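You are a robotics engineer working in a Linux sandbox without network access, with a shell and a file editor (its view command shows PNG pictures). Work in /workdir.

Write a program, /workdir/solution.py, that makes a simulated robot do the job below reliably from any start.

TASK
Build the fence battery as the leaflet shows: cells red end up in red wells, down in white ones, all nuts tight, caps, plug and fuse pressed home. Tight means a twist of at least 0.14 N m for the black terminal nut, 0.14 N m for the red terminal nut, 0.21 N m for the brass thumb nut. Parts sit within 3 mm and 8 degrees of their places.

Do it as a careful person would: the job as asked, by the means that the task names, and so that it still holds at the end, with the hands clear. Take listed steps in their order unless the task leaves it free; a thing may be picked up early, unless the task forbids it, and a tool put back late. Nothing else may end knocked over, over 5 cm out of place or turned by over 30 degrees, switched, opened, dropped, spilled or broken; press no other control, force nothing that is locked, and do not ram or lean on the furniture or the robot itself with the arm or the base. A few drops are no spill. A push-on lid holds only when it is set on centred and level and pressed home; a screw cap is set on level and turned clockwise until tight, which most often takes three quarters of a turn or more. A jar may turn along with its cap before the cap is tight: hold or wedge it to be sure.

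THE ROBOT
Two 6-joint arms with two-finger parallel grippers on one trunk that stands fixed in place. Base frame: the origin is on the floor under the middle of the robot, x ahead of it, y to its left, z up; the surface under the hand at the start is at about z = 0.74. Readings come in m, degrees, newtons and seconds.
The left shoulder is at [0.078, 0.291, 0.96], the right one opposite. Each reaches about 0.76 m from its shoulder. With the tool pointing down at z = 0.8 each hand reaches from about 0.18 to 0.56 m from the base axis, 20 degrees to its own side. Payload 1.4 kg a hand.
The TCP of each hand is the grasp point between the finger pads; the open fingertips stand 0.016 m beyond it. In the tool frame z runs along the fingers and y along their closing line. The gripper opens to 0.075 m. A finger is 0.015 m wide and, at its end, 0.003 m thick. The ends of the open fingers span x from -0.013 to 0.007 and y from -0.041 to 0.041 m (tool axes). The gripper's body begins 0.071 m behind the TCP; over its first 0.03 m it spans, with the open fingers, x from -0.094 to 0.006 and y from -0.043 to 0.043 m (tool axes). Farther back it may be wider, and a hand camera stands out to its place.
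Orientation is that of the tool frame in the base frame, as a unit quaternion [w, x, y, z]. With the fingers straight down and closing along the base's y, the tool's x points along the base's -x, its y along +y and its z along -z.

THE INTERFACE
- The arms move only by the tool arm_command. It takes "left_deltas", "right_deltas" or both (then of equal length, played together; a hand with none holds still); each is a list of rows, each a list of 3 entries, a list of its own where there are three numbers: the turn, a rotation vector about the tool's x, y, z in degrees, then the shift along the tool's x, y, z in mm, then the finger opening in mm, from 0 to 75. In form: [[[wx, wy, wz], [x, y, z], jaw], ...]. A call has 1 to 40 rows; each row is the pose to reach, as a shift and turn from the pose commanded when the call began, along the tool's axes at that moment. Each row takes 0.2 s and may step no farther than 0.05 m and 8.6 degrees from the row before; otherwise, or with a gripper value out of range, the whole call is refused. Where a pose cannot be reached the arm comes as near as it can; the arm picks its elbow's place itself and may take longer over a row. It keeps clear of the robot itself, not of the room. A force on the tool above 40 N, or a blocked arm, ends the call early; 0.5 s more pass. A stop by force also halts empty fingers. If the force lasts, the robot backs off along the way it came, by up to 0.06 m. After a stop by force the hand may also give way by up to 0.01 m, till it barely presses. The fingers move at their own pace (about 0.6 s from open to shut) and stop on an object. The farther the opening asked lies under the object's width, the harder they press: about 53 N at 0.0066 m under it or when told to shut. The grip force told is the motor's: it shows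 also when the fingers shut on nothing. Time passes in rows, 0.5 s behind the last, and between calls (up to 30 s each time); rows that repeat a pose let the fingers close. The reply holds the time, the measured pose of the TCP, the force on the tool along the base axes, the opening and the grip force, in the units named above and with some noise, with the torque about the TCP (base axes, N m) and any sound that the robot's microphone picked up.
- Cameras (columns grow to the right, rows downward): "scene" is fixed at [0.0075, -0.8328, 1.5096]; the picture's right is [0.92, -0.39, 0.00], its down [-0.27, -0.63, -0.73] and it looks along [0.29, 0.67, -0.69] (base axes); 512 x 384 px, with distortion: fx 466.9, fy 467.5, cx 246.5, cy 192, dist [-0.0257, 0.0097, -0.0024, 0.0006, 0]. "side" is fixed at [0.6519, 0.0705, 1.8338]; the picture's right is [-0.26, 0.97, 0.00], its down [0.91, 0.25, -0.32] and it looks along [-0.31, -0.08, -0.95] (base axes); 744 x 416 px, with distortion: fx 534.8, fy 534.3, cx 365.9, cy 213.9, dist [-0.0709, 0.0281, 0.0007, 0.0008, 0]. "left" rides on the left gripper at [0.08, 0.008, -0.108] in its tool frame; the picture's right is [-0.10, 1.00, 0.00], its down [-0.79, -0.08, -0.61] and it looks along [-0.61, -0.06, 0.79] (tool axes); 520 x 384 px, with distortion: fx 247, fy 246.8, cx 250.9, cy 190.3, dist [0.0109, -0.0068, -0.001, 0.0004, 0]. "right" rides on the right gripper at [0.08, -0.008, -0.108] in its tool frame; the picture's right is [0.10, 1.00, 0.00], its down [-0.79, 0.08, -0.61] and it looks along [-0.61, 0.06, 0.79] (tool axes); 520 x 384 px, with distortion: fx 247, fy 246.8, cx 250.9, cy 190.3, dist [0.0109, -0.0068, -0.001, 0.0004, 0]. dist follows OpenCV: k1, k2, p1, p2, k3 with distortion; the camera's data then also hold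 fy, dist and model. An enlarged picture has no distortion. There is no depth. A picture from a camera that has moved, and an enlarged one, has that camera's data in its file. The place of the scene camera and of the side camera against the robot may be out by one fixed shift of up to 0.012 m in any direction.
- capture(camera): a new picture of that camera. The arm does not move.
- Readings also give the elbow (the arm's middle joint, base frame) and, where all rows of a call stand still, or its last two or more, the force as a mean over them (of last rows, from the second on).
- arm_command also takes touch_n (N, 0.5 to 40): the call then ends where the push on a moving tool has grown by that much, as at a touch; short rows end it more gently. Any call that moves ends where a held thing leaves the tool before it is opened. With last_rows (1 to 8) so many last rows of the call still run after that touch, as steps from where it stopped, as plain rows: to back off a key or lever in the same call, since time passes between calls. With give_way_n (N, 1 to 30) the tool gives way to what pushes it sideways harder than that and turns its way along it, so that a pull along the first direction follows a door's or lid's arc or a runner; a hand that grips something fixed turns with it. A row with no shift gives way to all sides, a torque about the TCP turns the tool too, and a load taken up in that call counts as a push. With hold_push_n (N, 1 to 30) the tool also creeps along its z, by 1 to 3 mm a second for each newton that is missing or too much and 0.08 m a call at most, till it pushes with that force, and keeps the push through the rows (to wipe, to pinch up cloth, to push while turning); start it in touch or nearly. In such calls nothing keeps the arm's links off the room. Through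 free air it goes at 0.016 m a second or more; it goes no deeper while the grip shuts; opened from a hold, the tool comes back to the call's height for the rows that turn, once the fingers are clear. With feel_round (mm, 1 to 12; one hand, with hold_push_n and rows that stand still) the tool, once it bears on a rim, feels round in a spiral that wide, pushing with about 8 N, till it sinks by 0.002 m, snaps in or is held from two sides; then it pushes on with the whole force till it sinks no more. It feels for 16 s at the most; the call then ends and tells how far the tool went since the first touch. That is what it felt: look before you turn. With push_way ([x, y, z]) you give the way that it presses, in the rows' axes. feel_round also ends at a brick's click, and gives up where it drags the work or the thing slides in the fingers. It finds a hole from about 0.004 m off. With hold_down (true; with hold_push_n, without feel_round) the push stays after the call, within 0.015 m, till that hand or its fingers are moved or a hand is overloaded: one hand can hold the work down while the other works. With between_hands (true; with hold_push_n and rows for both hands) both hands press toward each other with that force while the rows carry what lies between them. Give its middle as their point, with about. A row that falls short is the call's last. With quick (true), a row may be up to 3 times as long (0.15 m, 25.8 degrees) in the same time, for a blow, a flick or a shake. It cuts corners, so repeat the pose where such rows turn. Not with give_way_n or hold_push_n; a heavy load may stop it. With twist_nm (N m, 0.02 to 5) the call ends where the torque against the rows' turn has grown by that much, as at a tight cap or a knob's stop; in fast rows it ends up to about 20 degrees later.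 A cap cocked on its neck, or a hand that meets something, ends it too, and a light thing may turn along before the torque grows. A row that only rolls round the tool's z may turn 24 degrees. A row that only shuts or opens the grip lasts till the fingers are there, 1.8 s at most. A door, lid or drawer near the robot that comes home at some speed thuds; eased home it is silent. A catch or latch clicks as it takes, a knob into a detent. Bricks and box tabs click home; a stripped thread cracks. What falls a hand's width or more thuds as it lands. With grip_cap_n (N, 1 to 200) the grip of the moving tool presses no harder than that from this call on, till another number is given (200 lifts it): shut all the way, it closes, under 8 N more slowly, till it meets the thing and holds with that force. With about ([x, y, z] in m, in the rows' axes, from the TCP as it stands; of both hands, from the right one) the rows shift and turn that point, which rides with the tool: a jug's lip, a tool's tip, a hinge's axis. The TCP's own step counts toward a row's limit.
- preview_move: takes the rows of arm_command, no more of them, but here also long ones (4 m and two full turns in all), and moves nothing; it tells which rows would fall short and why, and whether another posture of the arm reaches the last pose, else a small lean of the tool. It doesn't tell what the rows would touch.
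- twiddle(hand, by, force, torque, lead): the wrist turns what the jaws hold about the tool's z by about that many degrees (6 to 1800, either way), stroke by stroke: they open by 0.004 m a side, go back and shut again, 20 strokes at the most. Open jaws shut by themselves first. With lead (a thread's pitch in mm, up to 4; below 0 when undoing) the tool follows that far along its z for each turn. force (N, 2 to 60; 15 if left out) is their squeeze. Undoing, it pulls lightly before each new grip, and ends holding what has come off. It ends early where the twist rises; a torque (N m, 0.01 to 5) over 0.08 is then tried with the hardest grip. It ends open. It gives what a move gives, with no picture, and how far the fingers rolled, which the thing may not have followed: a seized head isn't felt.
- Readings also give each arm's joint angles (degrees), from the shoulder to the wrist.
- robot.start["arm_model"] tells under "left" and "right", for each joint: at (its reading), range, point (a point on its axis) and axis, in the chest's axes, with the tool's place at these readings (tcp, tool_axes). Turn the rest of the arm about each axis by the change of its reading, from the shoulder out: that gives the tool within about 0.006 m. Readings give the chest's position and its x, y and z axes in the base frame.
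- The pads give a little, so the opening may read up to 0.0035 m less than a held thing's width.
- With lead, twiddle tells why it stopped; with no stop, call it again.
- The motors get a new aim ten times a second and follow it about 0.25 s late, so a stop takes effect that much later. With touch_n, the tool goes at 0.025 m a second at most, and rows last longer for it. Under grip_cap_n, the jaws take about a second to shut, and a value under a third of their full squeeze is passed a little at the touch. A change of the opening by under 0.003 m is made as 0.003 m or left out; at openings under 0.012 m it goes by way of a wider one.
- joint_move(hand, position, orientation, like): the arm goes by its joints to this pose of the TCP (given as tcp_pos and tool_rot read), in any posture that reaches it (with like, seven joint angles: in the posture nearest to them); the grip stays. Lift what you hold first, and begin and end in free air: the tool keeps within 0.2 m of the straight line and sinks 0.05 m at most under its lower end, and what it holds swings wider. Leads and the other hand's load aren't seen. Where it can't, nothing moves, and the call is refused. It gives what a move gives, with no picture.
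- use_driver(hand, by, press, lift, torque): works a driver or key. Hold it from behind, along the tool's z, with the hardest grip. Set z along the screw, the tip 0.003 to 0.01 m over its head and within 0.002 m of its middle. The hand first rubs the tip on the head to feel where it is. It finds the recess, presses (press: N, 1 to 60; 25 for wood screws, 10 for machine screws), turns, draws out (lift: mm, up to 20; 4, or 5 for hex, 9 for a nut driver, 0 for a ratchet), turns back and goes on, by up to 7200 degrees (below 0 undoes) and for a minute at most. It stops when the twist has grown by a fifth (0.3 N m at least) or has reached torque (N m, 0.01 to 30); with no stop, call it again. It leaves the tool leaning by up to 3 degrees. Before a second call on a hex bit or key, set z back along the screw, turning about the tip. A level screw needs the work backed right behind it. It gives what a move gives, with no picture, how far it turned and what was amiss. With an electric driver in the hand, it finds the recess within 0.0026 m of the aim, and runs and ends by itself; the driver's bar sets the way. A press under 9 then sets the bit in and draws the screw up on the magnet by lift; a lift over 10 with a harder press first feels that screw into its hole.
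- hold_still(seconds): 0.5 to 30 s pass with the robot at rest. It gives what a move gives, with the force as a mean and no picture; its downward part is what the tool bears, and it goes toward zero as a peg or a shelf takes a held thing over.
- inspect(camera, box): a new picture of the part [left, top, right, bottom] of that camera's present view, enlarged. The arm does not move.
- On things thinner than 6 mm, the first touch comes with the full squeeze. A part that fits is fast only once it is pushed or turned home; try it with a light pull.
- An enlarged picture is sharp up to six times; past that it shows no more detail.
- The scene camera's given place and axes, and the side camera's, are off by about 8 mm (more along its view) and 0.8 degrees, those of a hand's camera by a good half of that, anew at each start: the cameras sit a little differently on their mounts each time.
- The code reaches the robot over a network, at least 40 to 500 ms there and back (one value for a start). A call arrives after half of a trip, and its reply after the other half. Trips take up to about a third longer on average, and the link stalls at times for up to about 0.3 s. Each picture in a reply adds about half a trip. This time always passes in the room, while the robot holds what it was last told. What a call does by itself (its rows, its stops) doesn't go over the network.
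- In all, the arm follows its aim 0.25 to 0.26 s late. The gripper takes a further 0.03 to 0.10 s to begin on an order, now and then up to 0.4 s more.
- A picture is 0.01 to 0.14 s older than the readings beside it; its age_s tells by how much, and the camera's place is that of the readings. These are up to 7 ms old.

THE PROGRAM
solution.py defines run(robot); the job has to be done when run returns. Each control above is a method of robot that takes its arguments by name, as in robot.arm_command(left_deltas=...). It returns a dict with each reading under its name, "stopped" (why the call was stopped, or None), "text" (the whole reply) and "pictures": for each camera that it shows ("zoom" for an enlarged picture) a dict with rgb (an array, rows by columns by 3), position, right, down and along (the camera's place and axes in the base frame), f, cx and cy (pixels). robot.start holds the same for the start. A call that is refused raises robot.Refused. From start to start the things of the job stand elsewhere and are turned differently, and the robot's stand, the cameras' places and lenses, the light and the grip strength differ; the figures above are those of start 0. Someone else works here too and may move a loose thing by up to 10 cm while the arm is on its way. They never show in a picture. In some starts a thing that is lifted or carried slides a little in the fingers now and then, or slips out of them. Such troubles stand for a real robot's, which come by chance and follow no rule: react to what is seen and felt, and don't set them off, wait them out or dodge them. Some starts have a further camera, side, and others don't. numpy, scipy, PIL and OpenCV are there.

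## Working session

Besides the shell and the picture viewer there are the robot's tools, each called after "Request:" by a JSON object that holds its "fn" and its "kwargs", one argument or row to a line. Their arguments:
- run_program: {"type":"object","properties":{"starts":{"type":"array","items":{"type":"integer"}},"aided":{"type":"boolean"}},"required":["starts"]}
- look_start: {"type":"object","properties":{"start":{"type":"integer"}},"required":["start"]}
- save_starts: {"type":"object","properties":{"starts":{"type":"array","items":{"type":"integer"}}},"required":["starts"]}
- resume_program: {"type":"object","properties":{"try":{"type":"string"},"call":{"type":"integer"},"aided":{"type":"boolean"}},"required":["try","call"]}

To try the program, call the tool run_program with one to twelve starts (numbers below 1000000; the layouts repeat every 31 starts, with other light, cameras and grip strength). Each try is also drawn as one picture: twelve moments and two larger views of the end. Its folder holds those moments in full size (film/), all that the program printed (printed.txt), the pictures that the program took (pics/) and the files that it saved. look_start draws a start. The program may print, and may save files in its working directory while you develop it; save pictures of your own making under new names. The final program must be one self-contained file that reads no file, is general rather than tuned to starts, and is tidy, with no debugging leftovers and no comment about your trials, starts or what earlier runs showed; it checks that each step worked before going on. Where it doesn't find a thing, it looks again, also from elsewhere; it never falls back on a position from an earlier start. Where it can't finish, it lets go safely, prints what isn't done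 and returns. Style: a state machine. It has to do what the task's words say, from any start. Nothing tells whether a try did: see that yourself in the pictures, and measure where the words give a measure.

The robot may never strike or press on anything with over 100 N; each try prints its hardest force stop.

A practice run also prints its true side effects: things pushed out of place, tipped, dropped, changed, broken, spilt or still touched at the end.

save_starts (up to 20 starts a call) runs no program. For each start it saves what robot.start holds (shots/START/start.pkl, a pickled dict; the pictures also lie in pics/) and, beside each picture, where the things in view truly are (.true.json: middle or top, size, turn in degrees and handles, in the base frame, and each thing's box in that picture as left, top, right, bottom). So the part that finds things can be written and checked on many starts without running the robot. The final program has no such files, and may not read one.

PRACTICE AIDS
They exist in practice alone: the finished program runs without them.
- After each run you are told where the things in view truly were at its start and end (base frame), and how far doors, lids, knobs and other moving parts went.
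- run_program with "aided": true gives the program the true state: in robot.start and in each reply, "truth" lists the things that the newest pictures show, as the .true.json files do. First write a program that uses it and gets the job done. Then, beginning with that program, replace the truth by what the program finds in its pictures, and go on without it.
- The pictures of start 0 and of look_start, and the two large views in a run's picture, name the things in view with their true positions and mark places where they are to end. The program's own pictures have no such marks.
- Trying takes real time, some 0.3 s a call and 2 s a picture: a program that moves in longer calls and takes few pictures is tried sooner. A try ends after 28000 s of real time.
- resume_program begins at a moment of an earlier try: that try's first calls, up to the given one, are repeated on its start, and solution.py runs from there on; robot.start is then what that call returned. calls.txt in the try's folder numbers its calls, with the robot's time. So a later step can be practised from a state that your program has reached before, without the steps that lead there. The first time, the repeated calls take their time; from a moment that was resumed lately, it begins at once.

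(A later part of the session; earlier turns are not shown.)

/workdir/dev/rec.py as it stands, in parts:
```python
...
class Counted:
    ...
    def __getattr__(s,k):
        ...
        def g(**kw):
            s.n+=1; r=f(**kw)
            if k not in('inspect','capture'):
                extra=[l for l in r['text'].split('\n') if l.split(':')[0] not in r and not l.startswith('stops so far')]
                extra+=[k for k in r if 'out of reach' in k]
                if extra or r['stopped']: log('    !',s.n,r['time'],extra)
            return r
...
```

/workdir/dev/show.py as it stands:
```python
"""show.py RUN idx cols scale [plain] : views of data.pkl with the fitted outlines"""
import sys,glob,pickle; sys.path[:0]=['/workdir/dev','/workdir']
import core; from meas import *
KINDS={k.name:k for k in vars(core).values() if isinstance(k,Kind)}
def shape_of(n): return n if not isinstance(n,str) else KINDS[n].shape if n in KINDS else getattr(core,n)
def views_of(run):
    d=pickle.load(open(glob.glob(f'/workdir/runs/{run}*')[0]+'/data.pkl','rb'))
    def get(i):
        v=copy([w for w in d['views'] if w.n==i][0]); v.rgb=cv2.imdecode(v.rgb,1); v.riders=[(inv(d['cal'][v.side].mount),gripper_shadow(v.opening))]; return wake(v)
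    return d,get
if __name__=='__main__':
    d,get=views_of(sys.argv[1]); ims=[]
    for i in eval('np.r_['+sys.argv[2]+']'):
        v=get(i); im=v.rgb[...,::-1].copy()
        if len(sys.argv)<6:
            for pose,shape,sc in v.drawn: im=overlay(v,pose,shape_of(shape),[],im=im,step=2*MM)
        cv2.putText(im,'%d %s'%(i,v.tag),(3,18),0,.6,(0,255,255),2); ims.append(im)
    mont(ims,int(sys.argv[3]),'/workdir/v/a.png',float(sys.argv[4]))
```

Request:
{"fn": "run_program", "kwargs": {
  "starts": [0,3,9,5]
}}

```text
start 0: the program ran to its end; ended at 535 s after 281 calls; force stops 0; side effects: none; picture: runs/036_start0/film.png
truly, at the start (base frame, m): cell holder middle [0.402, -0.072, 0.806], turned -92.0 degrees; lithium cell middle [0.493, 0.124, 0.784], turned -90.0 degrees; lithium cell middle [0.428, 0.124, 0.784], turned 90.0 degrees; lithium cell middle [0.493, 0.186, 0.784], turned -90.0 degrees; lithium cell middle [0.428, 0.186, 0.784], turned 90.0 degrees; lithium cell middle [0.493, 0.248, 0.784], turned -90.0 degrees; lithium cell middle [0.428, 0.248, 0.784], turned 90.0 degrees; lithium cell middle [0.493, 0.31, 0.784], turned -90.0 degrees; lithium cell middle [0.428, 0.31, 0.784], turned 90.0 degrees; copper link plate middle [0.396, -0.312, 0.757], turned -87.0 degrees; copper link plate middle [0.37, -0.523, 0.755], turned -162.0 degrees; clear terminal guard middle [0.493, -0.368, 0.769], turned -87.0 degrees; black terminal nut middle [0.276, 0.323, 0.759], turned -156.0 degrees; red terminal nut middle [0.343, 0.248, 0.759], turned -90.0 degrees; brass thumb nut middle [0.306, -0.261, 0.756], turned 15.0 degrees; white stud cap middle [0.32, -0.404, 0.758], turned -87.0 degrees
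truly, at the end (base frame, m): cell holder middle [0.402, -0.072, 0.806], turned -92.0 degrees; lithium cell middle [0.493, 0.124, 0.784], turned -90.0 degrees; lithium cell middle [0.428, 0.124, 0.784], turned 90.0 degrees; lithium cell middle [0.493, 0.186, 0.784], turned -90.0 degrees; lithium cell middle [0.428, 0.186, 0.784], turned 90.0 degrees; lithium cell middle [0.493, 0.248, 0.784], turned -90.0 degrees; lithium cell middle [0.428, 0.248, 0.784], turned 90.0 degrees; lithium cell middle [0.493, 0.31, 0.784], turned -90.0 degrees; lithium cell middle [0.428, 0.31, 0.784], turned 90.0 degrees; copper link plate middle [0.395, -0.313, 0.757], turned -87.0 degrees; copper link plate middle [0.37, -0.523, 0.755], turned -162.0 degrees; clear terminal guard middle [0.493, -0.368, 0.769], turned -87.0 degrees; black terminal nut middle [0.276, 0.323, 0.759], turned -156.0 degrees; red terminal nut middle [0.343, 0.248, 0.759], turned -90.0 degrees; brass thumb nut middle [0.306, -0.261, 0.756], turned 15.0 degrees; white stud cap middle [0.43, -0.021, 0.87], turned 14.0 degrees

start 3: the program ran to its end; ended at 757 s after 351 calls; force stops 0; side effects: none; picture: runs/036_start3/film.png
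truly, at the start (base frame, m): cell holder middle [0.499, -0.034, 0.806], turned -91.0 degrees; lithium cell middle [0.646, 0.172, 0.784], turned -91.0 degrees; lithium cell middle [0.581, 0.173, 0.784], turned 89.0 degrees; lithium cell middle [0.647, 0.234, 0.784], turned -91.0 degrees; lithium cell middle [0.582, 0.235, 0.784], turned 89.0 degrees; lithium cell middle [0.649, 0.295, 0.784], turned -91.0 degrees; lithium cell middle [0.584, 0.297, 0.784], turned 89.0 degrees; lithium cell middle [0.65, 0.357, 0.784], turned -91.0 degrees; lithium cell middle [0.585, 0.359, 0.784], turned 89.0 degrees; copper link plate middle [0.543, -0.27, 0.757], turned -90.0 degrees; copper link plate middle [0.543, -0.39, 0.757], turned -90.0 degrees; clear terminal guard middle [0.638, -0.33, 0.769], turned -90.0 degrees; black terminal nut middle [0.469, 0.37, 0.759], turned -123.0 degrees; red terminal nut middle [0.499, 0.299, 0.759], turned -91.0 degrees; brass thumb nut middle [0.463, -0.234, 0.756], turned -90.0 degrees; white stud cap middle [0.464, -0.393, 0.758], turned 75.0 degrees
truly, at the end (base frame, m): cell holder middle [0.498, -0.033, 0.806], turned -90.0 degrees; lithium cell middle [0.646, 0.172, 0.784], turned -91.0 degrees; lithium cell middle [0.581, 0.173, 0.784], turned 89.0 degrees; lithium cell middle [0.647, 0.233, 0.784], turned -91.0 degrees; lithium cell middle [0.582, 0.235, 0.784], turned 89.0 degrees; lithium cell middle [0.649, 0.295, 0.784], turned -91.0 degrees; lithium cell middle [0.584, 0.297, 0.784], turned 89.0 degrees; lithium cell middle [0.65, 0.357, 0.784], turned -91.0 degrees; lithium cell middle [0.585, 0.359, 0.784], turned 89.0 degrees; copper link plate middle [0.543, -0.27, 0.757], turned -90.0 degrees; copper link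 plate middle [0.543, -0.39, 0.757], turned -90.0 degrees; clear terminal guard middle [0.638, -0.33, 0.769], turned -90.0 degrees; black terminal nut middle [0.469, 0.37, 0.759], turned -123.0 degrees; red terminal nut middle [0.499, 0.299, 0.759], turned -91.0 degrees; brass thumb nut middle [0.463, -0.234, 0.756], turned -90.0 degrees; white stud cap middle [0.525, 0.019, 0.87], turned 162.0 degrees
Trouble: the white cap could not be pressed home
Trouble: the white cap does not come away
Trouble: the white cap could not be pressed home
Not done: white cap; white cap; fuse; plug
Trouble: the fingers did not get round the white cap
Trouble: the white cap does not come away
Trouble: the white cap does not come away
Not done: white cap; fuse; plug

start 9: the program ran to its end; ended at 572 s after 306 calls; force stops 0; side effects: none; picture: runs/036_start9/film.png
truly, at the start (base frame, m): cell holder middle [0.421, -0.069, 0.806], turned -89.0 degrees; lithium cell middle [0.493, 0.124, 0.784], turned -90.0 degrees; lithium cell middle [0.428, 0.124, 0.784], turned 90.0 degrees; lithium cell middle [0.493, 0.186, 0.784], turned -90.0 degrees; lithium cell middle [0.428, 0.186, 0.784], turned 90.0 degrees; lithium cell middle [0.493, 0.248, 0.784], turned -90.0 degrees; lithium cell middle [0.428, 0.248, 0.784], turned 90.0 degrees; lithium cell middle [0.493, 0.31, 0.784], turned -90.0 degrees; lithium cell middle [0.428, 0.31, 0.784], turned 90.0 degrees; copper link plate middle [0.382, -0.31, 0.757], turned -88.0 degrees; copper link plate middle [0.387, -0.43, 0.757], turned -88.0 degrees; clear terminal guard middle [0.479, -0.366, 0.769], turned -88.0 degrees; black terminal nut middle [0.274, 0.331, 0.759], turned -143.0 degrees; red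 terminal nut middle [0.343, 0.248, 0.759], turned -90.0 degrees; brass thumb nut middle [0.273, -0.283, 0.756], turned -33.0 degrees; white stud cap middle [0.282, -0.522, 0.749], turned -178.0 degrees
truly, at the end (base frame, m): cell holder middle [0.421, -0.069, 0.806], turned -89.0 degrees; lithium cell middle [0.493, 0.124, 0.784], turned -90.0 degrees; lithium cell middle [0.428, 0.124, 0.784], turned 90.0 degrees; lithium cell middle [0.493, 0.186, 0.784], turned -90.0 degrees; lithium cell middle [0.428, 0.186, 0.784], turned 90.0 degrees; lithium cell middle [0.493, 0.248, 0.784], turned -90.0 degrees; lithium cell middle [0.428, 0.248, 0.784], turned 90.0 degrees; lithium cell middle [0.493, 0.31, 0.784], turned -90.0 degrees; lithium cell middle [0.428, 0.31, 0.784], turned 90.0 degrees; copper link plate middle [0.382, -0.31, 0.757], turned -88.0 degrees; copper link plate middle [0.387, -0.43, 0.757], turned -88.0 degrees; clear terminal guard middle [0.479, -0.366, 0.769], turned -88.0 degrees; black terminal nut middle [0.274, 0.331, 0.759], turned -143.0 degrees; red terminal nut middle [0.343, 0.248, 0.759], turned -90.0 degrees; brass thumb nut middle [0.273, -0.283, 0.756], turned -33.0 degrees; white stud cap middle [0.282, -0.522, 0.749], turned -178.0 degrees
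Trouble: the white cap is not where it was seen
Trouble: the white cap is not where it was seen
Trouble: no arm can take the white cap where it lies
Not done: white cap; fuse; plug
Trouble: the fingers did not get round the plug

start 5: the program ran to its end; ended at 621 s after 313 calls; force stops 0; side effects: none; picture: runs/036_start5/film.png
truly, at the start (base frame, m): cell holder middle [0.32, -0.181, 0.806], turned -81.0 degrees; lithium cell middle [0.493, 0.024, 0.784], turned -90.0 degrees; lithium cell middle [0.428, 0.024, 0.784], turned 90.0 degrees; lithium cell middle [0.493, 0.086, 0.784], turned -90.0 degrees; lithium cell middle [0.428, 0.086, 0.784], turned 90.0 degrees; lithium cell middle [0.493, 0.148, 0.784], turned -90.0 degrees; lithium cell middle [0.428, 0.148, 0.784], turned 90.0 degrees; lithium cell middle [0.493, 0.21, 0.784], turned -90.0 degrees; lithium cell middle [0.428, 0.21, 0.784], turned 90.0 degrees; copper link plate middle [0.393, -0.42, 0.757], turned -90.0 degrees; copper link plate middle [0.393, -0.54, 0.757], turned -90.0 degrees; clear terminal guard middle [0.488, -0.48, 0.769], turned -90.0 degrees; black terminal nut middle [0.343, 0.21, 0.759], turned -90.0 degrees; red terminal nut middle [0.343, 0.148, 0.759], turned -90.0 degrees; brass thumb nut middle [0.284, -0.39, 0.756], turned 13.0 degrees; white stud cap middle [0.275, -0.568, 0.758], turned -116.0 degrees
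truly, at the end (base frame, m): cell holder middle [0.32, -0.181, 0.806], turned -81.0 degrees; lithium cell middle [0.493, 0.024, 0.784], turned -90.0 degrees; lithium cell middle [0.428, 0.024, 0.784], turned 90.0 degrees; lithium cell middle [0.493, 0.086, 0.784], turned -90.0 degrees; lithium cell middle [0.428, 0.086, 0.784], turned 90.0 degrees; lithium cell middle [0.493, 0.148, 0.784], turned -90.0 degrees; lithium cell middle [0.428, 0.148, 0.784], turned 90.0 degrees; lithium cell middle [0.493, 0.21, 0.784], turned -90.0 degrees; lithium cell middle [0.428, 0.21, 0.784], turned 90.0 degrees; copper link plate middle [0.393, -0.42, 0.757], turned -90.0 degrees; copper link plate middle [0.393, -0.54, 0.757], turned -90.0 degrees; clear terminal guard middle [0.488, -0.48, 0.769], turned -90.0 degrees; black terminal nut middle [0.343, 0.21, 0.759], turned -90.0 degrees; red terminal nut middle [0.343, 0.148, 0.759], turned -90.0 degrees; brass thumb nut middle [0.284, -0.39, 0.756], turned 13.0 degrees; white stud cap middle [0.338, -0.125, 0.87], turned -43.0 degrees
Trouble: the left arm was stopped on its way
Trouble: the fingers did not get round the fuse
```

```bash
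cd /workdir; cat /tmp/ps.txt | cut -c1-160; sed -n '/== approach/,$p' runs/036_start3/log.txt | cut -c1-190 | head -100
```

```text
USER       PID %CPU %MEM    VSZ   RSS TTY      STAT START   TIME COMMAND
root         1  0.3  0.4  70596 17072 ?        S<Ll 07:20   1:08 /process_api --firecracker-init --addr 0.0.0.0:2024 --max-ws-buffer-size 32768 --block-local-co
root      2405  0.2  0.0      0     0 ?        I    08:43   0:49 [kdamond.0]
               total        used        free      shared  buff/cache   available
Mem:            3984        1064        2582          13         567        2920
Swap:              0           0           0
== approach white cap call 110 t 183 cpu 28
  plan white cap right final cost 2.3 tilt 30 open 38 rel 32 head -50>38 sweep 0 hold 5.5
  sight 51 0.53 (fit 0.66) [ 0.2  0.8 -0.3  0.1  0.1 -0. ]
== grasp white cap call 113 t 195 cpu 29
  glide [ 1.6  0.2  1.6 -0.  -0.5  0. ] F [-0.9  0.2  0.6]
  sight 52 0.44 (fit 0.64) [ 0.6 -0.6 -1.2 -0.  -0.  -0. ]
  shut 16.8 59N [ 0.1  0.   0.  -0.  -0.   0. ]
  glide [ 0.5  0.3 -1.7  0.1  0.2  0. ] F [-1.4 -0.4 -0.6]
  inhand 53 0.64 0.73 n55 [-1.1  0.3  0.9 -0.  -0.4  0. ] y 0.3 open 16.8
== insert white cap call 122 t 218 cpu 29
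  holder 54 0.78 n439 [ 1.3 -1.6  0.8  0.  -0.  -0.2]
  inhand 55 0.65 0.56 n56 [ 0.1  0.  -0.1 -0.   0.1  0. ] y 0.3 open 16.8
  AIM [ 0.2  1.9 39.5  0.7 -0.8  0.3] F [-5.4 -3.3 -1.5]
  holder 56 0.74 n599 [-0.8  1.4  0.9  0.  -0.   0.2]
  inhand 57 0.69 0.67 n54 [-0.  0.  0. -0. -0.  0.] y 0.3 open 16.8
  AIM [ 0.1 -1.9 18.3  0.1  0.1 -0.2] F [-0.1  0.  -0.5]
  holder 58 0.71 n667 [-0.4 -0.7  0.9  0.  -0.  -0. ]
  inhand 59 0.69 0.28 n60 [ 0.1 -0.  -0.1 -0.  -0.2  0. ] y 0.3 open 16.8
  AIM [ 0.2  0.5 -0.3  0.   0.1  0.1] F [-2.2 -1.5 -2. ]
== seat white cap call 134 t 242 cpu 30
== press white cap call 135 t 246 cpu 30
  holder 60 0.72 n660 [-0.7  0.9  0.3 -0.   0.   0.1]
  inhand 61 0.68 0.27 n59 [ 0.   0.  -0.  -0.   0.1  0. ] y 0.3 open 16.8
  AIM [ 0.2  0.7 -0.4  0.1  0.   0.1] F [-1.4 -1.8  0.5]
    ! 138 250.8 []
  PRESS [(array([-1.5,  0. ,  2.2]), False)]
  holder 62 0.72 n659 [-0.9  1.  -0.9 -0.   0.1  0.1]
  inhand 63 0.70 0.29 n60 [-0.  0. -0. -0. -0.  0.] y 0.3 open 16.8
  AIM [ 0.1  0.1 -1.2  0.1  0.1  0.1] F [-1.5  0.   2.2]
  anchor right adrift False [ 1.  -0.6  2.2  0.1 -0.2 -0.1] dt 2.4
  PULL False [(array([ 1.7, -0.1,  4. ]), array([ 2.7,  1.2, -2.1])), (array([1.3, 0.4, 3.3]), array([2.6, 1.8, 1.3]))]
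  holder 64 0.72 n661 [ 0.8 -0.5  0.2  0.1  0.  -0.1]
  inhand 65 0.67 0.67 n55 [-0.   0.   0.1 -0.  -0.2  0. ] y 0.3 open 16.8
  AIM [ 0.5  0.4 -0.1 -0.  -0.2 -0.1] F [-0.2  0.2  3.6]
    ! 147 270.8 []
  PRESS [(array([-1.1, -2.2,  1.5]), False)]
  holder 66 0.71 n661 [-1.6  1.3 -0.8 -0.   0.1  0.2]
  inhand 67 0.68 0.33 n58 [-0.   0.   0.  -0.  -0.1  0. ] y 0.3 open 16.8
  AIM [ 0.3  0.1 -1.2 -0.  -0.1 -0.1] F [-1.1 -2.2  1.5]
  anchor right adrift False [ 0.8 -0.3  1.8  0.1 -0.2 -0.1] dt 2.3
  PULL False [(array([ 1.9, -0.2,  4. ]), array([ 1.7,  1.7, -3.5])), (array([ 0.9, -0.1,  2.7]), array([-2.7, -3.3, -2.3]))]
  holder 68 0.72 n663 [ 1.1 -1.1  0.4  0.   0.  -0.1]
  inhand 69 0.67 0.66 n56 [ 0.  -0.  -0.  -0.   0.3  0. ] y 0.3 open 16.8
  AIM [ 0.6  0.6 -0.2 -0.2  0.1 -0.2] F [2.8 1.6 2.2]
    ! 156 290.5 []
  PRESS [(array([-2.3, -3.5,  1.3]), False)]
  holder 70 0.72 n657 [-1.2  1.2 -0.9 -0.   0.1  0.1]
  inhand 71 0.70 0.71 n55 [ 0.1  0.  -0.  -0.  -0.1  0. ] y 0.3 open 16.8
  AIM [ 0.2  0.3 -1.   0.2 -0.4 -0.1] F [-2.3 -3.5  1.3]
  anchor right adrift False [ 1.  -0.6  1.6  0.1 -0.2 -0.2] dt 2.3
  PULL False [(array([ 1.7, -0.8,  3.6]), array([ 1.3,  0.3, -4. ])), (array([ 1.3, -1. ,  2.4]), array([-4.1, -3. , -3. ]))]
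TROUBLE the white cap could not be pressed home
== recover white cap call 162 t 306 cpu 32
  anchor right adrift False [ 0.  -0.1 -0.  -0.   0.  -0. ] dt 1.1
  glide [  1.4  -1.1 -27.1  -1.3   1.5  -0.2] F [ 2.4  1.6 -6.9]
  glide [ 0.4 -0.1  0.8  0.   0.2 -0.2] F [ 0.3 -0.8  0.6]
TROUBLE the white cap does not come away
== recover white cap call 168 t 319 cpu 32
  anchor right adrift False [ 0.2 -0.3  0.  -0.  -0.  -0. ] dt 1.2
  glide [-0.1 -0.5 -5.7 -0.2  0.5 -0.1] F [4.8 2.6 1.6]
== choose white cap call 171 t 326 cpu 32
== approach white cap call 171 t 326 cpu 32
  plan white cap left final cost 3.0 tilt 25 open 38 rel 32 head -32>-31 sweep 0 hold 5.0
  anchor left adrift False [-0.1 -0.6 -1.4 -0.1 -0.3 -0.3] dt 140.5
  sight 72 0.37 (fit 0.63) [ 3.5 -0.5 -0.1  0.1 -0.2  0. ]
== grasp white cap call 175 t 338 cpu 32
  glide [ 0.2 -0.6  2.2 -0.1 -0.3 -0.1] F [ 0.  -0.2  0.5]
  sight 73 0.31 (fit 0.58) [ 2.7 -0.9  0.6 -0.  -0.  -0. ]
  shut 16.6 59N [-0.2  0.3 -0.3 -0.1  0.1  0. ]
== seat white cap call 180 t 352 cpu 32
== press white cap call 181 t 355 cpu 32
  holder 74 0.62 n1239 [ 1.2 -1.7 -0.6  0.1  0.  -0.3]
  inhand 75 0.62 0.74 n45 [ 0.6  0.1  0.  -0.2 -0.6  0.1] y 0.1 open 16.6
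  AIM [ 0.2  0.   1.3 -0.6 -1.1  0.4] F [ 2.6 -1.4  2.6]
    ! 184 359.8 []
  PRESS [(array([0. , 0.1, 4.1]), False)]
  holder 76 0.62 n1234 [-1.2 -1.4 -1.3 -0.   0.1 -0.1]
  inhand 77 0.62 0.74 n46 [-0.3 -0.1  0.4  0.1 -0.4 -0. ] y 0.0 open 16.6
  AIM [ 0.3 -0.  -0.2 -0.3 -0.1  0.4] F [0.  0.1 4.1]
  anchor left adrift False [ 1.1  0.7  1.4 -0.  -0.2  0.1] dt 2.3
  PULL False [(array([2.2, 0.6, 3.7]), array([0. , 0.1, 0.4])), (array([1.3, 0.4, 2.4]), array([-2.8,  3.1,  0. ]))]
  holder 78 0.67 n1314 [ 1.2  0.3 -0.1 -0.   0.   0. ]
  inhand 79 0.67 0.75 n45 [-0.1 -0.1  0.3  0.1 -0.1 -0. ] y -0.0 open 16.6
  AIM [ 0.5 -0.5  0.3 -0.2 -0.3 -0.2] F [ 4.4 -3.1  5.3]
    ! 193 379.6 []
  PRESS [(array([0.1, 1. , 3.6]), False)]
  holder 80 0.63 n1240 [-1.  -0.3 -1.5 -0.   0.1 -0.1]
  inhand 81 0.63 0.76 n50 [-0.2 -0.   0.3  0.  -0.1 -0. ] y -0.1 open 16.6
  AIM [ 0.7 -0.5 -0.4 -0.1  0.2 -0.2] F [0.1 1.  3.6]
  anchor left adrift False [ 1.   0.4  1.5  0.  -0.3  0.1] dt 2.3
  PULL False [(array([2.2, 1.4, 3.6]), array([-0.2,  0.2, -0.3])), (array([1.7, 0.6, 2.6]), array([ 3.7, -2.6,  2.2]))]
  holder 82 0.68 n1316 [ 0.8  0.7 -0.3 -0.   0.1  0.1]
  inhand 83 0.68 0.75 n47 [ 0.  -0.1 -0.1  0.2 -0.1 -0.1] y -0.1 open 16.6
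  AIM [ 1.1 -0.6  0.3 -0.3 -0.5 -0.2] F [ 0.1 -0.6  2.1]
    ! 202 399.5 []
  PRESS [(array([-0.6,  0.4,  4. ]), False)]
  holder 84 0.63 n1241 [-1.  -1.2 -1.4 -0.1  0.1 -0.1]
  inhand 85 0.63 0.75 n50 [-0.1  0.   0.1  0.  -0.2 -0. ] y -0.1 open 16.6
  AIM [ 0.9 -0.3 -0.4 -0.2 -0.  -0.2] F [-0.6  0.4  4. ]
  anchor left adrift False [ 1.1  0.5  1.6  0.1 -0.3  0.1] dt 2.3
```

```bash
cd /workdir && sed -i "s/if extra or r\['stopped'\]: log('    !',s.n,r\['time'\],extra)/if extra or r['stopped']: log('    !',s.n,r['time'],r['stopped'],extra)/" dev/rec.py; grep -n "^13[3-8]\b" runs/036_start3/calls.txt | cut -c1-300; head -3 runs/036_start3/calls.txt | cut -c1-200; for s in 0 5 9; do echo "--- $s"; sed -n '/== approach/,$p' runs/036_start$s/log.txt | grep -v "holder\|inhand\|glide\|anchor\|== [sc][eh][ao]" | cut -c1-150 | head -62; done
```

```text
133:133 242.0 s inspect
134:134 242.6 s inspect
135:135 246.4 s arm_command
136:136 246.7 s inspect
137:137 247.3 s inspect
138:138 250.8 s arm_command
1 1.0 s joint_move
2 2.6 s arm_command
3 3.7 s joint_move
--- 0
== approach white cap call 111 t 169 cpu 28
  plan white cap right final cost 2.3 tilt 20 open 38 rel 32 head -60>40 sweep 0 hold 6.4
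  sight 51 0.49 (fit 0.70) [ 1.   0.  -0.4  0.   0.   0. ]
== grasp white cap call 114 t 184 cpu 29
  sight 52 0.39 (fit 0.72) [ 0.3 -1.2 -1.7 -0.9  0.2 -0. ]
  shut 16.8 53N [ 0.  -0.1  0.  -0.  -0.  -0. ]
== insert white cap call 121 t 200 cpu 29
  AIM [-2.7  1.6 36.5  0.3 -0.5  0.3] F [-4.3 -2.5 -1.4]
  AIM [ 1.8 -2.1 21.5  0.   0.1 -0.3] F [ 0.5 -0.1 -0.2]
  AIM [-0.2  0.1  4.  -0.   0.3 -0.1] F [-1.6 -0.8  0.1]
== press white cap call 133 t 223 cpu 30
  AIM [ 0.8  0.7  1.5  0.2 -0.2  0.1] F [-0.5 -0.2  1.7]
  PRESS [(array([1.1, 1.8, 3.9]), True)]
  AIM [ 0.7  0.3  0.5  0.1  0.  -0.1] F [1.1 1.8 3.9]
  PULL True [(array([0.7, 0.1, 0.8]), array([-0.5, -0.5, -4.5])), (array([0.3, 0.2, 0.7]), array([-1.2, -0.8, -1.9]))]
== release white cap call 140 t 236 cpu 31
== check white cap call 143 t 242 cpu 31
  sight 65 0.65 (fit 0.69) [-0.  -0.1  0.6 -0.1  0.1  0. ]
  RESTING [-0.  -0.1  0.9 -0.   0.  -0.1]
== approach white cap call 145 t 242 cpu 31
  plan white cap right final cost 1.6 tilt 15 open 38 rel 32 head -40>30 sweep 0 hold 3.8
  sight 66 0.60 (fit 0.69) [ 1.6 -0.3 -0.4 -0.  -0.   0. ]
== grasp white cap call 147 t 249 cpu 31
  sight 67 0.62 (fit 0.71) [-0.2 -0.3 -1.2 -0.   0.   0. ]
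  shut 16.7 53N [ 0.1 -0.2  0.  -0.  -0.  -0. ]
== insert white cap call 153 t 262 cpu 32
  AIM [-0.7  3.8 36.8  0.3 -0.4  0.5] F [-3.9 -1.6 -0.6]
  AIM [ 0.2 -1.9 19.1 -0.1  0.5 -0.3] F [ 0.6  0.3 -0.4]
  AIM [-0.2 -0.2  5.  -0.2  0.1  0. ] F [ 0.9 -0.9 -0.9]
== press white cap call 165 t 284 cpu 33
  AIM [ 0.6  0.5  0.   0.2 -0.3 -0.1] F [ 0.3 -0.2  1.6]
  PRESS [(array([-1.1, -1.1, -0.2]), True)]
  AIM [ 0.7  0.6 -0.1  0.3 -0.2 -0.1] F [-1.1 -1.1 -0.2]
  PULL True [(array([ 0.5, -0.1,  0.6]), array([ 0.4,  0.7, -5. ])), (array([ 0.2, -0.2,  0.6]), array([ 1.1,  0.7, -0.5]))]
== release white cap call 172 t 296 cpu 33
== check white cap call 175 t 303 cpu 33
  sight 80 0.66 (fit 0.67) [-0.2 -0.2  0.6 -0.3  0.4  0. ]
  RESTING [-0.2 -0.2  0.9  0.  -0.1 -0. ]
== approach fuse call 177 t 303 cpu 34
  plan fuse left final cost 0.6 tilt 13 open 48 rel 42 head 3>0 sweep 0 hold 19.2
  sight 81 0.68 (fit 0.68) [ 0.8  0.8  3.7 -0.6  2.6 -0.7]
== grasp fuse call 180 t 311 cpu 34
  sight 82 0.68 (fit 0.72) [-0.6 -0.2  0.4 -0.3  0.4 -0.8]
  shut 27.9 53N [-0.  -0.   0.2  0.1 -0.  -0. ]
== insert fuse call 186 t 324 cpu 35
  AIM [-0.8 -1.1 38.  -0.7 -0.7  0.1] F [-0.3  0.4  1.2]
  AIM [ 0.8 -0.3 22.3 -0.1  0.4  0. ] F [ 0.4  0.6 -0.2]
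  AIM [ 0.9 -0.7  9.5 -0.3 -0.3 -0.3] F [0.4 0.1 1.2]
== press fuse call 198 t 347 cpu 36
  AIM [ 1.  -0.1  5.4 -0.4 -0.1 -0. ] F [-1.5  1.6  2.8]
  PRESS [(array([-1.7,  2.3, -0.7]), True)]
  AIM [ 0.8  0.5 -0.5  0.   0.1  0.1] F [-1.7  2.3 -0.7]
  PULL True [(array([-0.8, -1.8,  1.5]), array([ 1.6, -1.8, -1.7])), (array([-0.8, -1.3,  1. ]), array([-1.5,  1.5, -1.7]))]
== release fuse call 205 t 359 cpu 37
== check fuse call 208 t 366 cpu 37
  sight 95 0.66 (fit 0.71) [ 0.5  0.4  0.3 -0.1 -0.   0.1]
  RESTING [ 0.5  0.4 -0.5  0.   0.   0. ]
== approach plug call 210 t 366 cpu 37
  plan plug right via cost 11.3 tilt 14 open 44 rel 38 head 92>-81 sweep 0 hold 17.1
  sight 96 0.53 (fit 0.55) [ 0.4  0.7  0.7  1.1  0.  -0.7]
== grasp plug call 213 t 378 cpu 37
  sight 97 0.55 (fit 0.56) [-1.9  0.6  0.2 -0.2 -0.   0. ]
--- 5
== approach white cap call 144 t 242 cpu 30
  plan white cap right final cost 1.6 tilt 10 open 38 rel 32 head -50>28 sweep 0 hold 3.2
  sight 67 0.45 (fit 0.66) [-1.5  0.3  3.   0.   0.   0. ]
== grasp white cap call 148 t 256 cpu 30
  sight 68 0.38 (fit 0.66) [ 1.  -0.7  1.7  0.  -0.   0. ]
  shut 17.1 52N [ 0.1  0.1 -0.   0.  -0.   0. ]
== insert white cap call 156 t 276 cpu 30
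  AIM [-2.3  3.1 32.8  1.1  0.8  0.3] F [ 0.   0.3 -1.8]
  AIM [ 1.  -1.  20.9  0.3  0.  -0.2] F [0.9 0.3 0.1]
  AIM [ 0.3  0.2  6.1 -0.1  0.  -0. ] F [ 0.4 -0.3 -0.3]
== press white cap call 168 t 300 cpu 31
  AIM [ 1.1  0.8  1.2  0.2 -0.2  0.2] F [-0.8  0.6  1.3]
  PRESS [(array([ 0. , -0.6,  0.6]), True)]
  AIM [ 0.7  0.9 -0.2  0.1 -0.4  0.1] F [ 0.  -0.6  0.6]
  PULL True [(array([ 0. , -0. ,  0.6]), array([ 1. , -0.2, -3.3])), (array([-0.1, -0.1,  0.4]), array([ 1.2, -1.1,  1.2]))]
== release white cap call 175 t 314 cpu 32
== check white cap call 178 t 321 cpu 32
  sight 81 0.63 (fit 0.73) [-0.2 -0.1  1.1 -0.2  0.4  0. ]
  RESTING [-0.2 -0.1  1.1  0.   0.1  0.3]
== approach white cap call 180 t 321 cpu 32
  plan white cap right final cost 1.6 tilt 10 open 38 rel 32 head -50>18 sweep 0 hold 3.2
  sight 82 0.56 (fit 0.80) [ 1.8  3.9  4.2 -0.9 -0.6  0. ]
== grasp white cap call 182 t 329 cpu 33
  sight 83 0.37 (fit 0.64) [-1.8 -1.9  3.3  1.1  0.6  0. ]
  shut 16.8 52N [ 0.2 -0.  -0.1 -0.   0.   0. ]
== insert white cap call 190 t 350 cpu 33
  AIM [ 0.2  1.2 34.3  0.1 -0.5 -0.2] F [2.7 0.6 0.2]
  AIM [-0.1  0.4 20.1 -0.  -0.1 -0. ] F [-1.1 -0.3 -1. ]
  AIM [ 0.7 -0.   6.9  0.4 -0.1 -0.1] F [0.  0.4 0. ]
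== press white cap call 202 t 374 cpu 34
  AIM [ 0.9  0.5  1.7 -0.1 -0.3 -0. ] F [0.  0.6 2.7]
  PRESS [(array([-0.4,  1.3,  0.1]), True)]
  AIM [ 0.4  0.4  0.2 -0.  -0.2 -0.1] F [-0.4  1.3  0.1]
  PULL True [(array([ 0. , -0.5,  0.5]), array([ 0.1,  0.3, -3.4])), (array([-0.1,  0.3,  0.3]), array([-1. , -0.4, -0.9]))]
== release white cap call 209 t 388 cpu 35
== check white cap call 212 t 395 cpu 35
  sight 96 0.68 (fit 0.69) [-0.5  0.   1.2  0.2 -0.5  0. ]
  RESTING [-0.5  0.   1.3  0.3 -0.7 -0. ]
== approach fuse call 214 t 395 cpu 35
  plan fuse left final cost 0.4 tilt 10 open 28 rel 22 head -89>-82 sweep 0 hold 16.2
  sight 97 0.71 (fit 0.71) [ 0.9  1.8 -1.2  1.3 -1.8 -1.4]
== grasp fuse call 217 t 404 cpu 36
  sight 98 0.68 (fit 0.71) [-1.6 -1.9 -0.  -1.5  1.8 -0.3]
TROUBLE the fingers did not get round the fuse
== recover fuse call 223 t 422 cpu 36
== approach fuse call 226 t 429 cpu 36
  plan fuse right final cost 0.4 tilt 5 open 48 rel 42 head -1>8 sweep 0 hold 15.6
  sight 99 0.72 (fit 0.72) [2.8 1.5 2.3 0.6 1.8 0.1]
== grasp fuse call 230 t 441 cpu 36
  sight 100 0.68 (fit 0.68) [-1.4  1.3  2.7 -0.  -2.3 -0.4]
  shut 27.8 52N [-0.5 -0.4 -0.  -0.2  0.1  0. ]
== insert fuse call 239 t 464 cpu 37
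  AIM [ 1.7  1.1 33.  -0.4  1.2  0.3] F [-0.4  0.4  0.8]
  AIM [ 3.3 -0.8 17.3 -0.   1.3 -0.1] F [-0.2 -0.3 -1. ]
  AIM [-4.1 -0.4  8.3 -0.5  1.7  0.1] F [0.3 0.5 1.6]
  AIM [ 0.8  0.9 21.   0.2  0.5  0.1] F [ 0.7  0.7 -0.3]
  AIM [-1.1 -0.2  9.3 -0.3  0.6  0.1] F [ 1.6 -0.3  2.2]
== press fuse call 261 t 512 cpu 39
  AIM [-0.8 -0.   9.4  0.1  0.1  0.3] F [-1.2 -1.5 11.4]
  PRESS [(array([-2.9, -1. ,  9.6]), True)]
  AIM [-0.9 -0.   9.5  0.1  0.1  0.4] F [-2.9 -1.   9.6]
  AIM [-0.7  0.3  9.3  0.2  0.2  0.3] F [-0.1 -0.8 12.3]
--- 9
== approach white cap call 111 t 178 cpu 33
  plan white cap right final cost 0.9 tilt 20 open 38 rel 32 head -60>25 sweep 0 hold 4.4
  sight 51 0.47 (fit 0.78) [ 0.1 -0.6 -0.5 -0.  -0.   0. ]
== grasp white cap call 114 t 192 cpu 33
  sight 52 0.22 (fit 0.68) [-0.6 -1.3 -1.6  0.   0.  -0. ]
  shut 16.8 50N [ 0.  -0.1  0.   0.   0.  -0.1]
== insert white cap call 122 t 211 cpu 33
  AIM [-4.2  5.5 39.   0.7 -0.3  0.2] F [-4.9 -2.7 -1.9]
  AIM [ 0.7 -2.9 19.4 -0.3  0.2 -0.3] F [-0.4 -1.4  0.2]
  AIM [-0.1  0.1  3.4 -0.3  0.3 -0.2] F [ 0.7  0.8 -0.3]
== press white cap call 135 t 238 cpu 34
  AIM [ 0.8  0.5  0.9  0.1  0.1 -0. ] F [0.6 0.6 2. ]
  PRESS [(array([0. , 0.8, 3.2]), True)]
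  AIM [ 1.2  0.1 -0.3  0.4  0.  -0.1] F [0.  0.8 3.2]
  PULL True [(array([ 0.2, -0.3,  0.6]), array([ 1.2,  0.3, -3.6])), (array([ 0.1, -0.1,  0.4]), array([-3.5, -1.7, -2. ]))]
== release white cap call 142 t 250 cpu 35
== check white cap call 145 t 257 cpu 35
  sight 65 0.59 (fit 0.62) [-0.2 -0.2  1.9 -0.1  0.1  0. ]
  RESTING [-0.2 -0.2  1.5  0.1 -0.   0. ]
== approach white cap call 147 t 257 cpu 35
  plan white cap right via cost 3.2 tilt 47 open 32 rel 32 head -89>-120 sweep 0 hold 5.1
  sight 66 0.31 (fit 0.68) [ 0.1  1.7 -1.7  7.4  0.9  3.7]
== grasp white cap call 149 t 264 cpu 36
  sight 67 0.18 (fit 0.54) [-0.5 -2.6 -0.7  0.1  0.6 -0.6]
TROUBLE the white cap is not where it was seen
== recover white cap call 153 t 275 cpu 36
  locate white cap scores 0.44 0.06 None
  locate cpu 2.0
  locate white cap scores 0.59 0.46 0.37 0.33 0.25 0.15 (array([ 240., -328.,   11.]), 103)
  locate cpu 6.7
== approach white cap call 202 t 344 cpu 46
  plan white cap right via cost 2.1 tilt 38 open 38 rel 32 head 12>-120 sweep 0 hold 5.5
  sight 91 0.11 (fit 0.19) [ 7.8  9.2  0.6 -1.   0.4  4.1]
TROUBLE the white cap is not where it was seen
== recover white cap call 204 t 354 cpu 47
  locate white cap scores 0.53 0.41 0.37 0.32 0.30 0.26 (array([ 243., -325.,    9.]), 95)
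  locate cpu 2.9
== approach white cap call 221 t 377 cpu 50
TROUBLE no arm can take the white cap where it lies
SKIPPED white cap
== approach fuse call 221 t 377 cpu 50
  plan fuse left final cost 0.4 tilt 10 open 48 rel 42 head 4>5 sweep 0 hold 16.2
  sight 99 0.70 (fit 0.70) [ 0.5  0.9  0.   0.   0.2 -0.3]
== grasp fuse call 225 t 388 cpu 50
  sight 100 0.70 (fit 0.64) [-0.  -0.3  0.3 -0.  -0.  -0.6]
  shut 28.0 50N [-0.   0.1 -0.   0.   0.   0. ]
== insert fuse call 232 t 404 cpu 51
  AIM [-3.5 -6.7 41.4  0.1 -4.1 -0.5] F [-0.1  0.4  1.4]
  AIM [ 0.9  0.5 22.6  0.2  0.2  0.2] F [-0.9 -0.3  0.4]
  AIM [ 0.9  0.6  8.9 -0.3 -0.1 -0.4] F [-2.8  3.1  0.9]
== press fuse call 246 t 434 cpu 52
  AIM [ 1.1  0.5  5.7 -0.5 -0.3  0. ] F [ 1.3 -0.5  5.7]
  PRESS [(array([-1.8,  1.2,  3.2]), True)]
  AIM [ 1.   0.7 -0.5 -0.2 -0.1  0.3] F [-1.8  1.2  3.2]
  PULL True [(array([-0.2, -0.8,  1.7]), array([ 0.8, -0.9, -2.4])), (array([-0.2, -0.7,  1.1]), array([-1.8,  3.4, -1.8]))]
== release fuse call 253 t 447 cpu 53
== check fuse call 256 t 454 cpu 53
  sight 113 0.71 (fit 0.74) [0.4 0.6 0.3 0.1 0.2 0.3]
  RESTING [ 0.4  0.6 -0.1 -0.1  0.1  0.5]
== approach plug call 258 t 454 cpu 53
  plan plug right final cost 0.3 tilt 15 open 44 rel 38 head 60>35 sweep 0 hold 15.8
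  sight 114 0.57 (fit 0.58) [ 0.4  2.7  0.7 -1.6  1.3  0. ]
```

```bash
cd /workdir && grep -n -B3 -A3 "stopped on its way" runs/036_start5/log.txt | cut -c1-200; grep -B7 "did not get round" runs/036_start[359]/log.txt -h | cut -c1-170; sed -n '/== press fuse/,/== approach plug/p' runs/036_start5/log.txt | grep -v "holder\|inhand" | cut -c1-150; python3 dev/show.py 036_start9 51,52,66,67,91,65 3 0.8
```

```text
32-  learn 34 left score 0.70 n 1187 [ 1.2 -0.   0.3 -0.   0.2  0.1]
33-  learn 35 left score 0.70 n 941 [-0.7 -0.4 -0.1 -0.  -0.1 -0.1]
34-    ! 101 174.8 ['left hand out of reach, approached as far as the arm can']
35:TROUBLE the left arm was stopped on its way
36-== recover white cap call 101 t 175 cpu 21
37-== choose white cap call 101 t 175 cpu 21
38-== survey white cap call 101 t 175 cpu 21
== choose white cap call 214 t 429 cpu 34
== approach white cap call 214 t 429 cpu 34
  plan white cap right final cost 3.9 tilt 31 open 38 rel 32 head -2>78 sweep 0 hold 7.5
  sight 86 0.61 (fit 0.74) [ 0.7 -2.1  2.3  0.6 -0.8  0. ]
== grasp white cap call 217 t 443 cpu 36
  glide [ 3.3 -4.  -0.3 -0.3  0.  -0.3] F [3.  1.6 1.2]
  sight 87 0.61 (fit 0.67) [-2.6  2.4  0.1  0.2 -0.5  0. ]
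TROUBLE the fingers did not get round the white cap
--
== choose fuse call 214 t 395 cpu 35
== approach fuse call 214 t 395 cpu 35
  plan fuse left final cost 0.4 tilt 10 open 28 rel 22 head -89>-82 sweep 0 hold 16.2
  sight 97 0.71 (fit 0.71) [ 0.9  1.8 -1.2  1.3 -1.8 -1.4]
== grasp fuse call 217 t 404 cpu 36
  glide [ 3.8  0.5  3.1 -0.1 -0.3  0.3] F [-1.  -0.2 -0.6]
  sight 98 0.68 (fit 0.71) [-1.6 -1.9 -0.  -1.5  1.8 -0.3]
TROUBLE the fingers did not get round the fuse
--
== choose plug call 258 t 454 cpu 53
== approach plug call 258 t 454 cpu 53
  plan plug right final cost 0.3 tilt 15 open 44 rel 38 head 60>35 sweep 0 hold 15.8
  sight 114 0.57 (fit 0.58) [ 0.4  2.7  0.7 -1.6  1.3  0. ]
== grasp plug call 261 t 467 cpu 54
  glide [-1.5  0.8  3.4  0.3 -0.1  0. ] F [-1.2 -1.7 -0.4]
  sight 115 0.41 (fit 0.49) [-0.8  1.1  0.8  1.6 -1.4 -0. ]
TROUBLE the fingers did not get round the plug
== press fuse call 261 t 512 cpu 39
  AIM [-0.8 -0.   9.4  0.1  0.1  0.3] F [-1.2 -1.5 11.4]
  PRESS [(array([-2.9, -1. ,  9.6]), True)]
  AIM [-0.9 -0.   9.5  0.1  0.1  0.4] F [-2.9 -1.   9.6]
  AIM [-0.7  0.3  9.3  0.2  0.2  0.3] F [-0.1 -0.8 12.3]
  PRESS [(array([ 0.6, -0.1,  0.2]), True)]
  AIM [ 2.2  0.6 -2.6  0.2 -0.1  0.3] F [ 0.6 -0.1  0.2]
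  PULL True [(array([ 0.4, -0.2,  0.6]), array([-0.7, -0.6, -4. ])), (array([ 0.1, -0. ,  0.4]), array([-0.5, -1.5, -0.5]))]
== release fuse call 274 t 540 cpu 40
  glide [ 1.2  1.  -0.7  0.1 -0.1 -0. ] F [-0.3  0.  -0.4]
== check fuse call 277 t 547 cpu 40
  sight 121 0.63 (fit 0.59) [-0.1  0.2  2.3 -0.2  0.3 -0.7]
  RESTING [-0.1  0.2 -0.3  0.1  0.1 -0.2]
== choose plug call 279 t 547 cpu 40
== approach plug call 279 t 547 cpu 40
```

View /workdir/v/a.png

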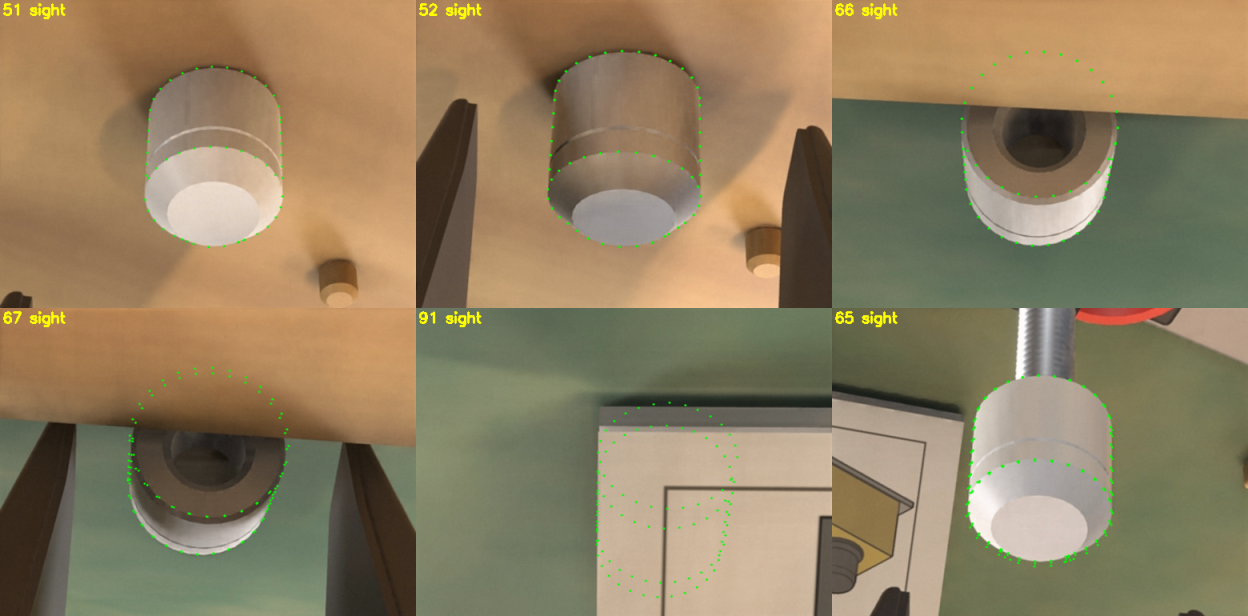

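```bash
cd /workdir && cat dev/calls.py; python3 dev/calls.py 036_start5 404 423 | cut -c1-220; python3 dev/calls.py 036_start9 467 486 | cut -c1-220
```

```text
from show import *
d,get=views_of(sys.argv[1]); t0,t1=map(float,sys.argv[2:4]); np.set_printoptions(precision=1)
for c in d['calls']:
    if t0<=c['t']<=t1: print('%.1f'%c['t'],c['side'],c['n'],c['ok'],'goal',c['goal']/DEG,'aim-goal',(c['aim']-c['goal'])/DEG,'q-goal',(c['q']-c['goal'])/DEG,'F',c['F'],'op %.1f'%c['opening'])
404.5 left 22 True goal [ 39.2  26.2 110.2  34.5  80.1 -48.3] aim-goal [ 0.1  0.7  0.4 -0.6 -0.6 -0.4] q-goal [-0.1  0.1 -0.7  0.1 -0.2 -0. ] F [ 0.1 -0.2  1.1] op 28.1
408.4 left 12 True goal [ 40.2  27.  112.   31.4  82.2 -49. ] aim-goal [ 0.  -0.2 -0.3  0.   0.   0. ] q-goal [-0.4 -0.1 -0.6  0.2 -0.2 -0.2] F [-0.3  0.  -0.3] op 28.1
411.4 left 11 True goal [ 40.2  27.  112.   31.4  82.2 -49. ] aim-goal [ 0.  -0.2 -0.2  0.   0.   0. ] q-goal [-0.4 -0.  -0.6  0.1 -0.1 -0.2] F [ 0.3  0.1 -0.3] op 28.1
415.4 left 16 True goal [ 40.2  30.2 113.5  26.8  82.2 -49. ] aim-goal [ 0.  -0.2 -0.1  0.   0.   0. ] q-goal [-0.4 -0.2 -0.5  0.4  0.1 -0.1] F [-1.  -0.2 -0.6] op 28.1
419.3 left 12 True goal [ 39.3  30.3 113.   27.5  79.8 -50. ] aim-goal [ 0.  -0.2 -0.1  0.   0.   0. ] q-goal [-0.4  0.1 -0.2  0.1  0.3 -0.2] F [ 0.9 -1.3  0. ] op 28.1
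422.4 left 11 True goal [ 39.3  30.3 113.   27.5  79.8 -50. ] aim-goal [ 0.  -0.2 -0.   0.   0.   0. ] q-goal [-0.3 -0.4 -0.5  0.3  0.3 -0.1] F [0.2 0.2 0.9] op 28.1
467.4 right 32 True goal [55.2 61.4 48.3 59.7 91.2 -5.6] aim-goal [ 0.1  0.7  0.5 -0.6  0.6  0.5] q-goal [0.5 0.3 0.3 0.9 0.1 0.3] F [-1.6 -2.1 -0. ] op 43.7
471.6 right 14 True goal [55.3 67.1 39.4 64.9 91.  -5.6] aim-goal [ 0.  -0.3 -0.2  0.   0.   0. ] q-goal [ 0.   0.1 -2.1  0.9  0.1  0.2] F [-1.5 -2.9 -0.2] op 43.7
474.5 right 11 True goal [55.3 67.1 39.4 64.9 91.  -5.6] aim-goal [ 0.  -0.3 -0.1  0.   0.   0. ] q-goal [-0.1 -0.   1.2 -0.1  0.1  0.1] F [ 1.5  2.1 -1.1] op 43.7
478.7 right 17 True goal [55.3 68.1 43.1 60.2 91.  -5.6] aim-goal [ 0.  -0.3 -0.2  0.   0.   0. ] q-goal [ 0.2 -0.7  0.6 -0.2 -0.   0.2] F [-1.2 -1.7 -0.4] op 43.7
482.5 right 13 True goal [55.6 64.3 50.7 54.3 91.5 -5.3] aim-goal [ 0.  -0.3 -0.2  0.   0.   0. ] q-goal [ 0.   0.3 -0.1  0.1 -0.1 -0.2] F [-0.5 -0.7 -0.4] op 43.7
485.5 right 11 True goal [55.6 64.3 50.7 54.3 91.5 -5.3] aim-goal [ 0.  -0.3 -0.2  0.   0.   0. ] q-goal [ 0.1 -0.2 -0.7  0.3 -0.1  0. ] F [-0.8  0.   0.6] op 43.7
```

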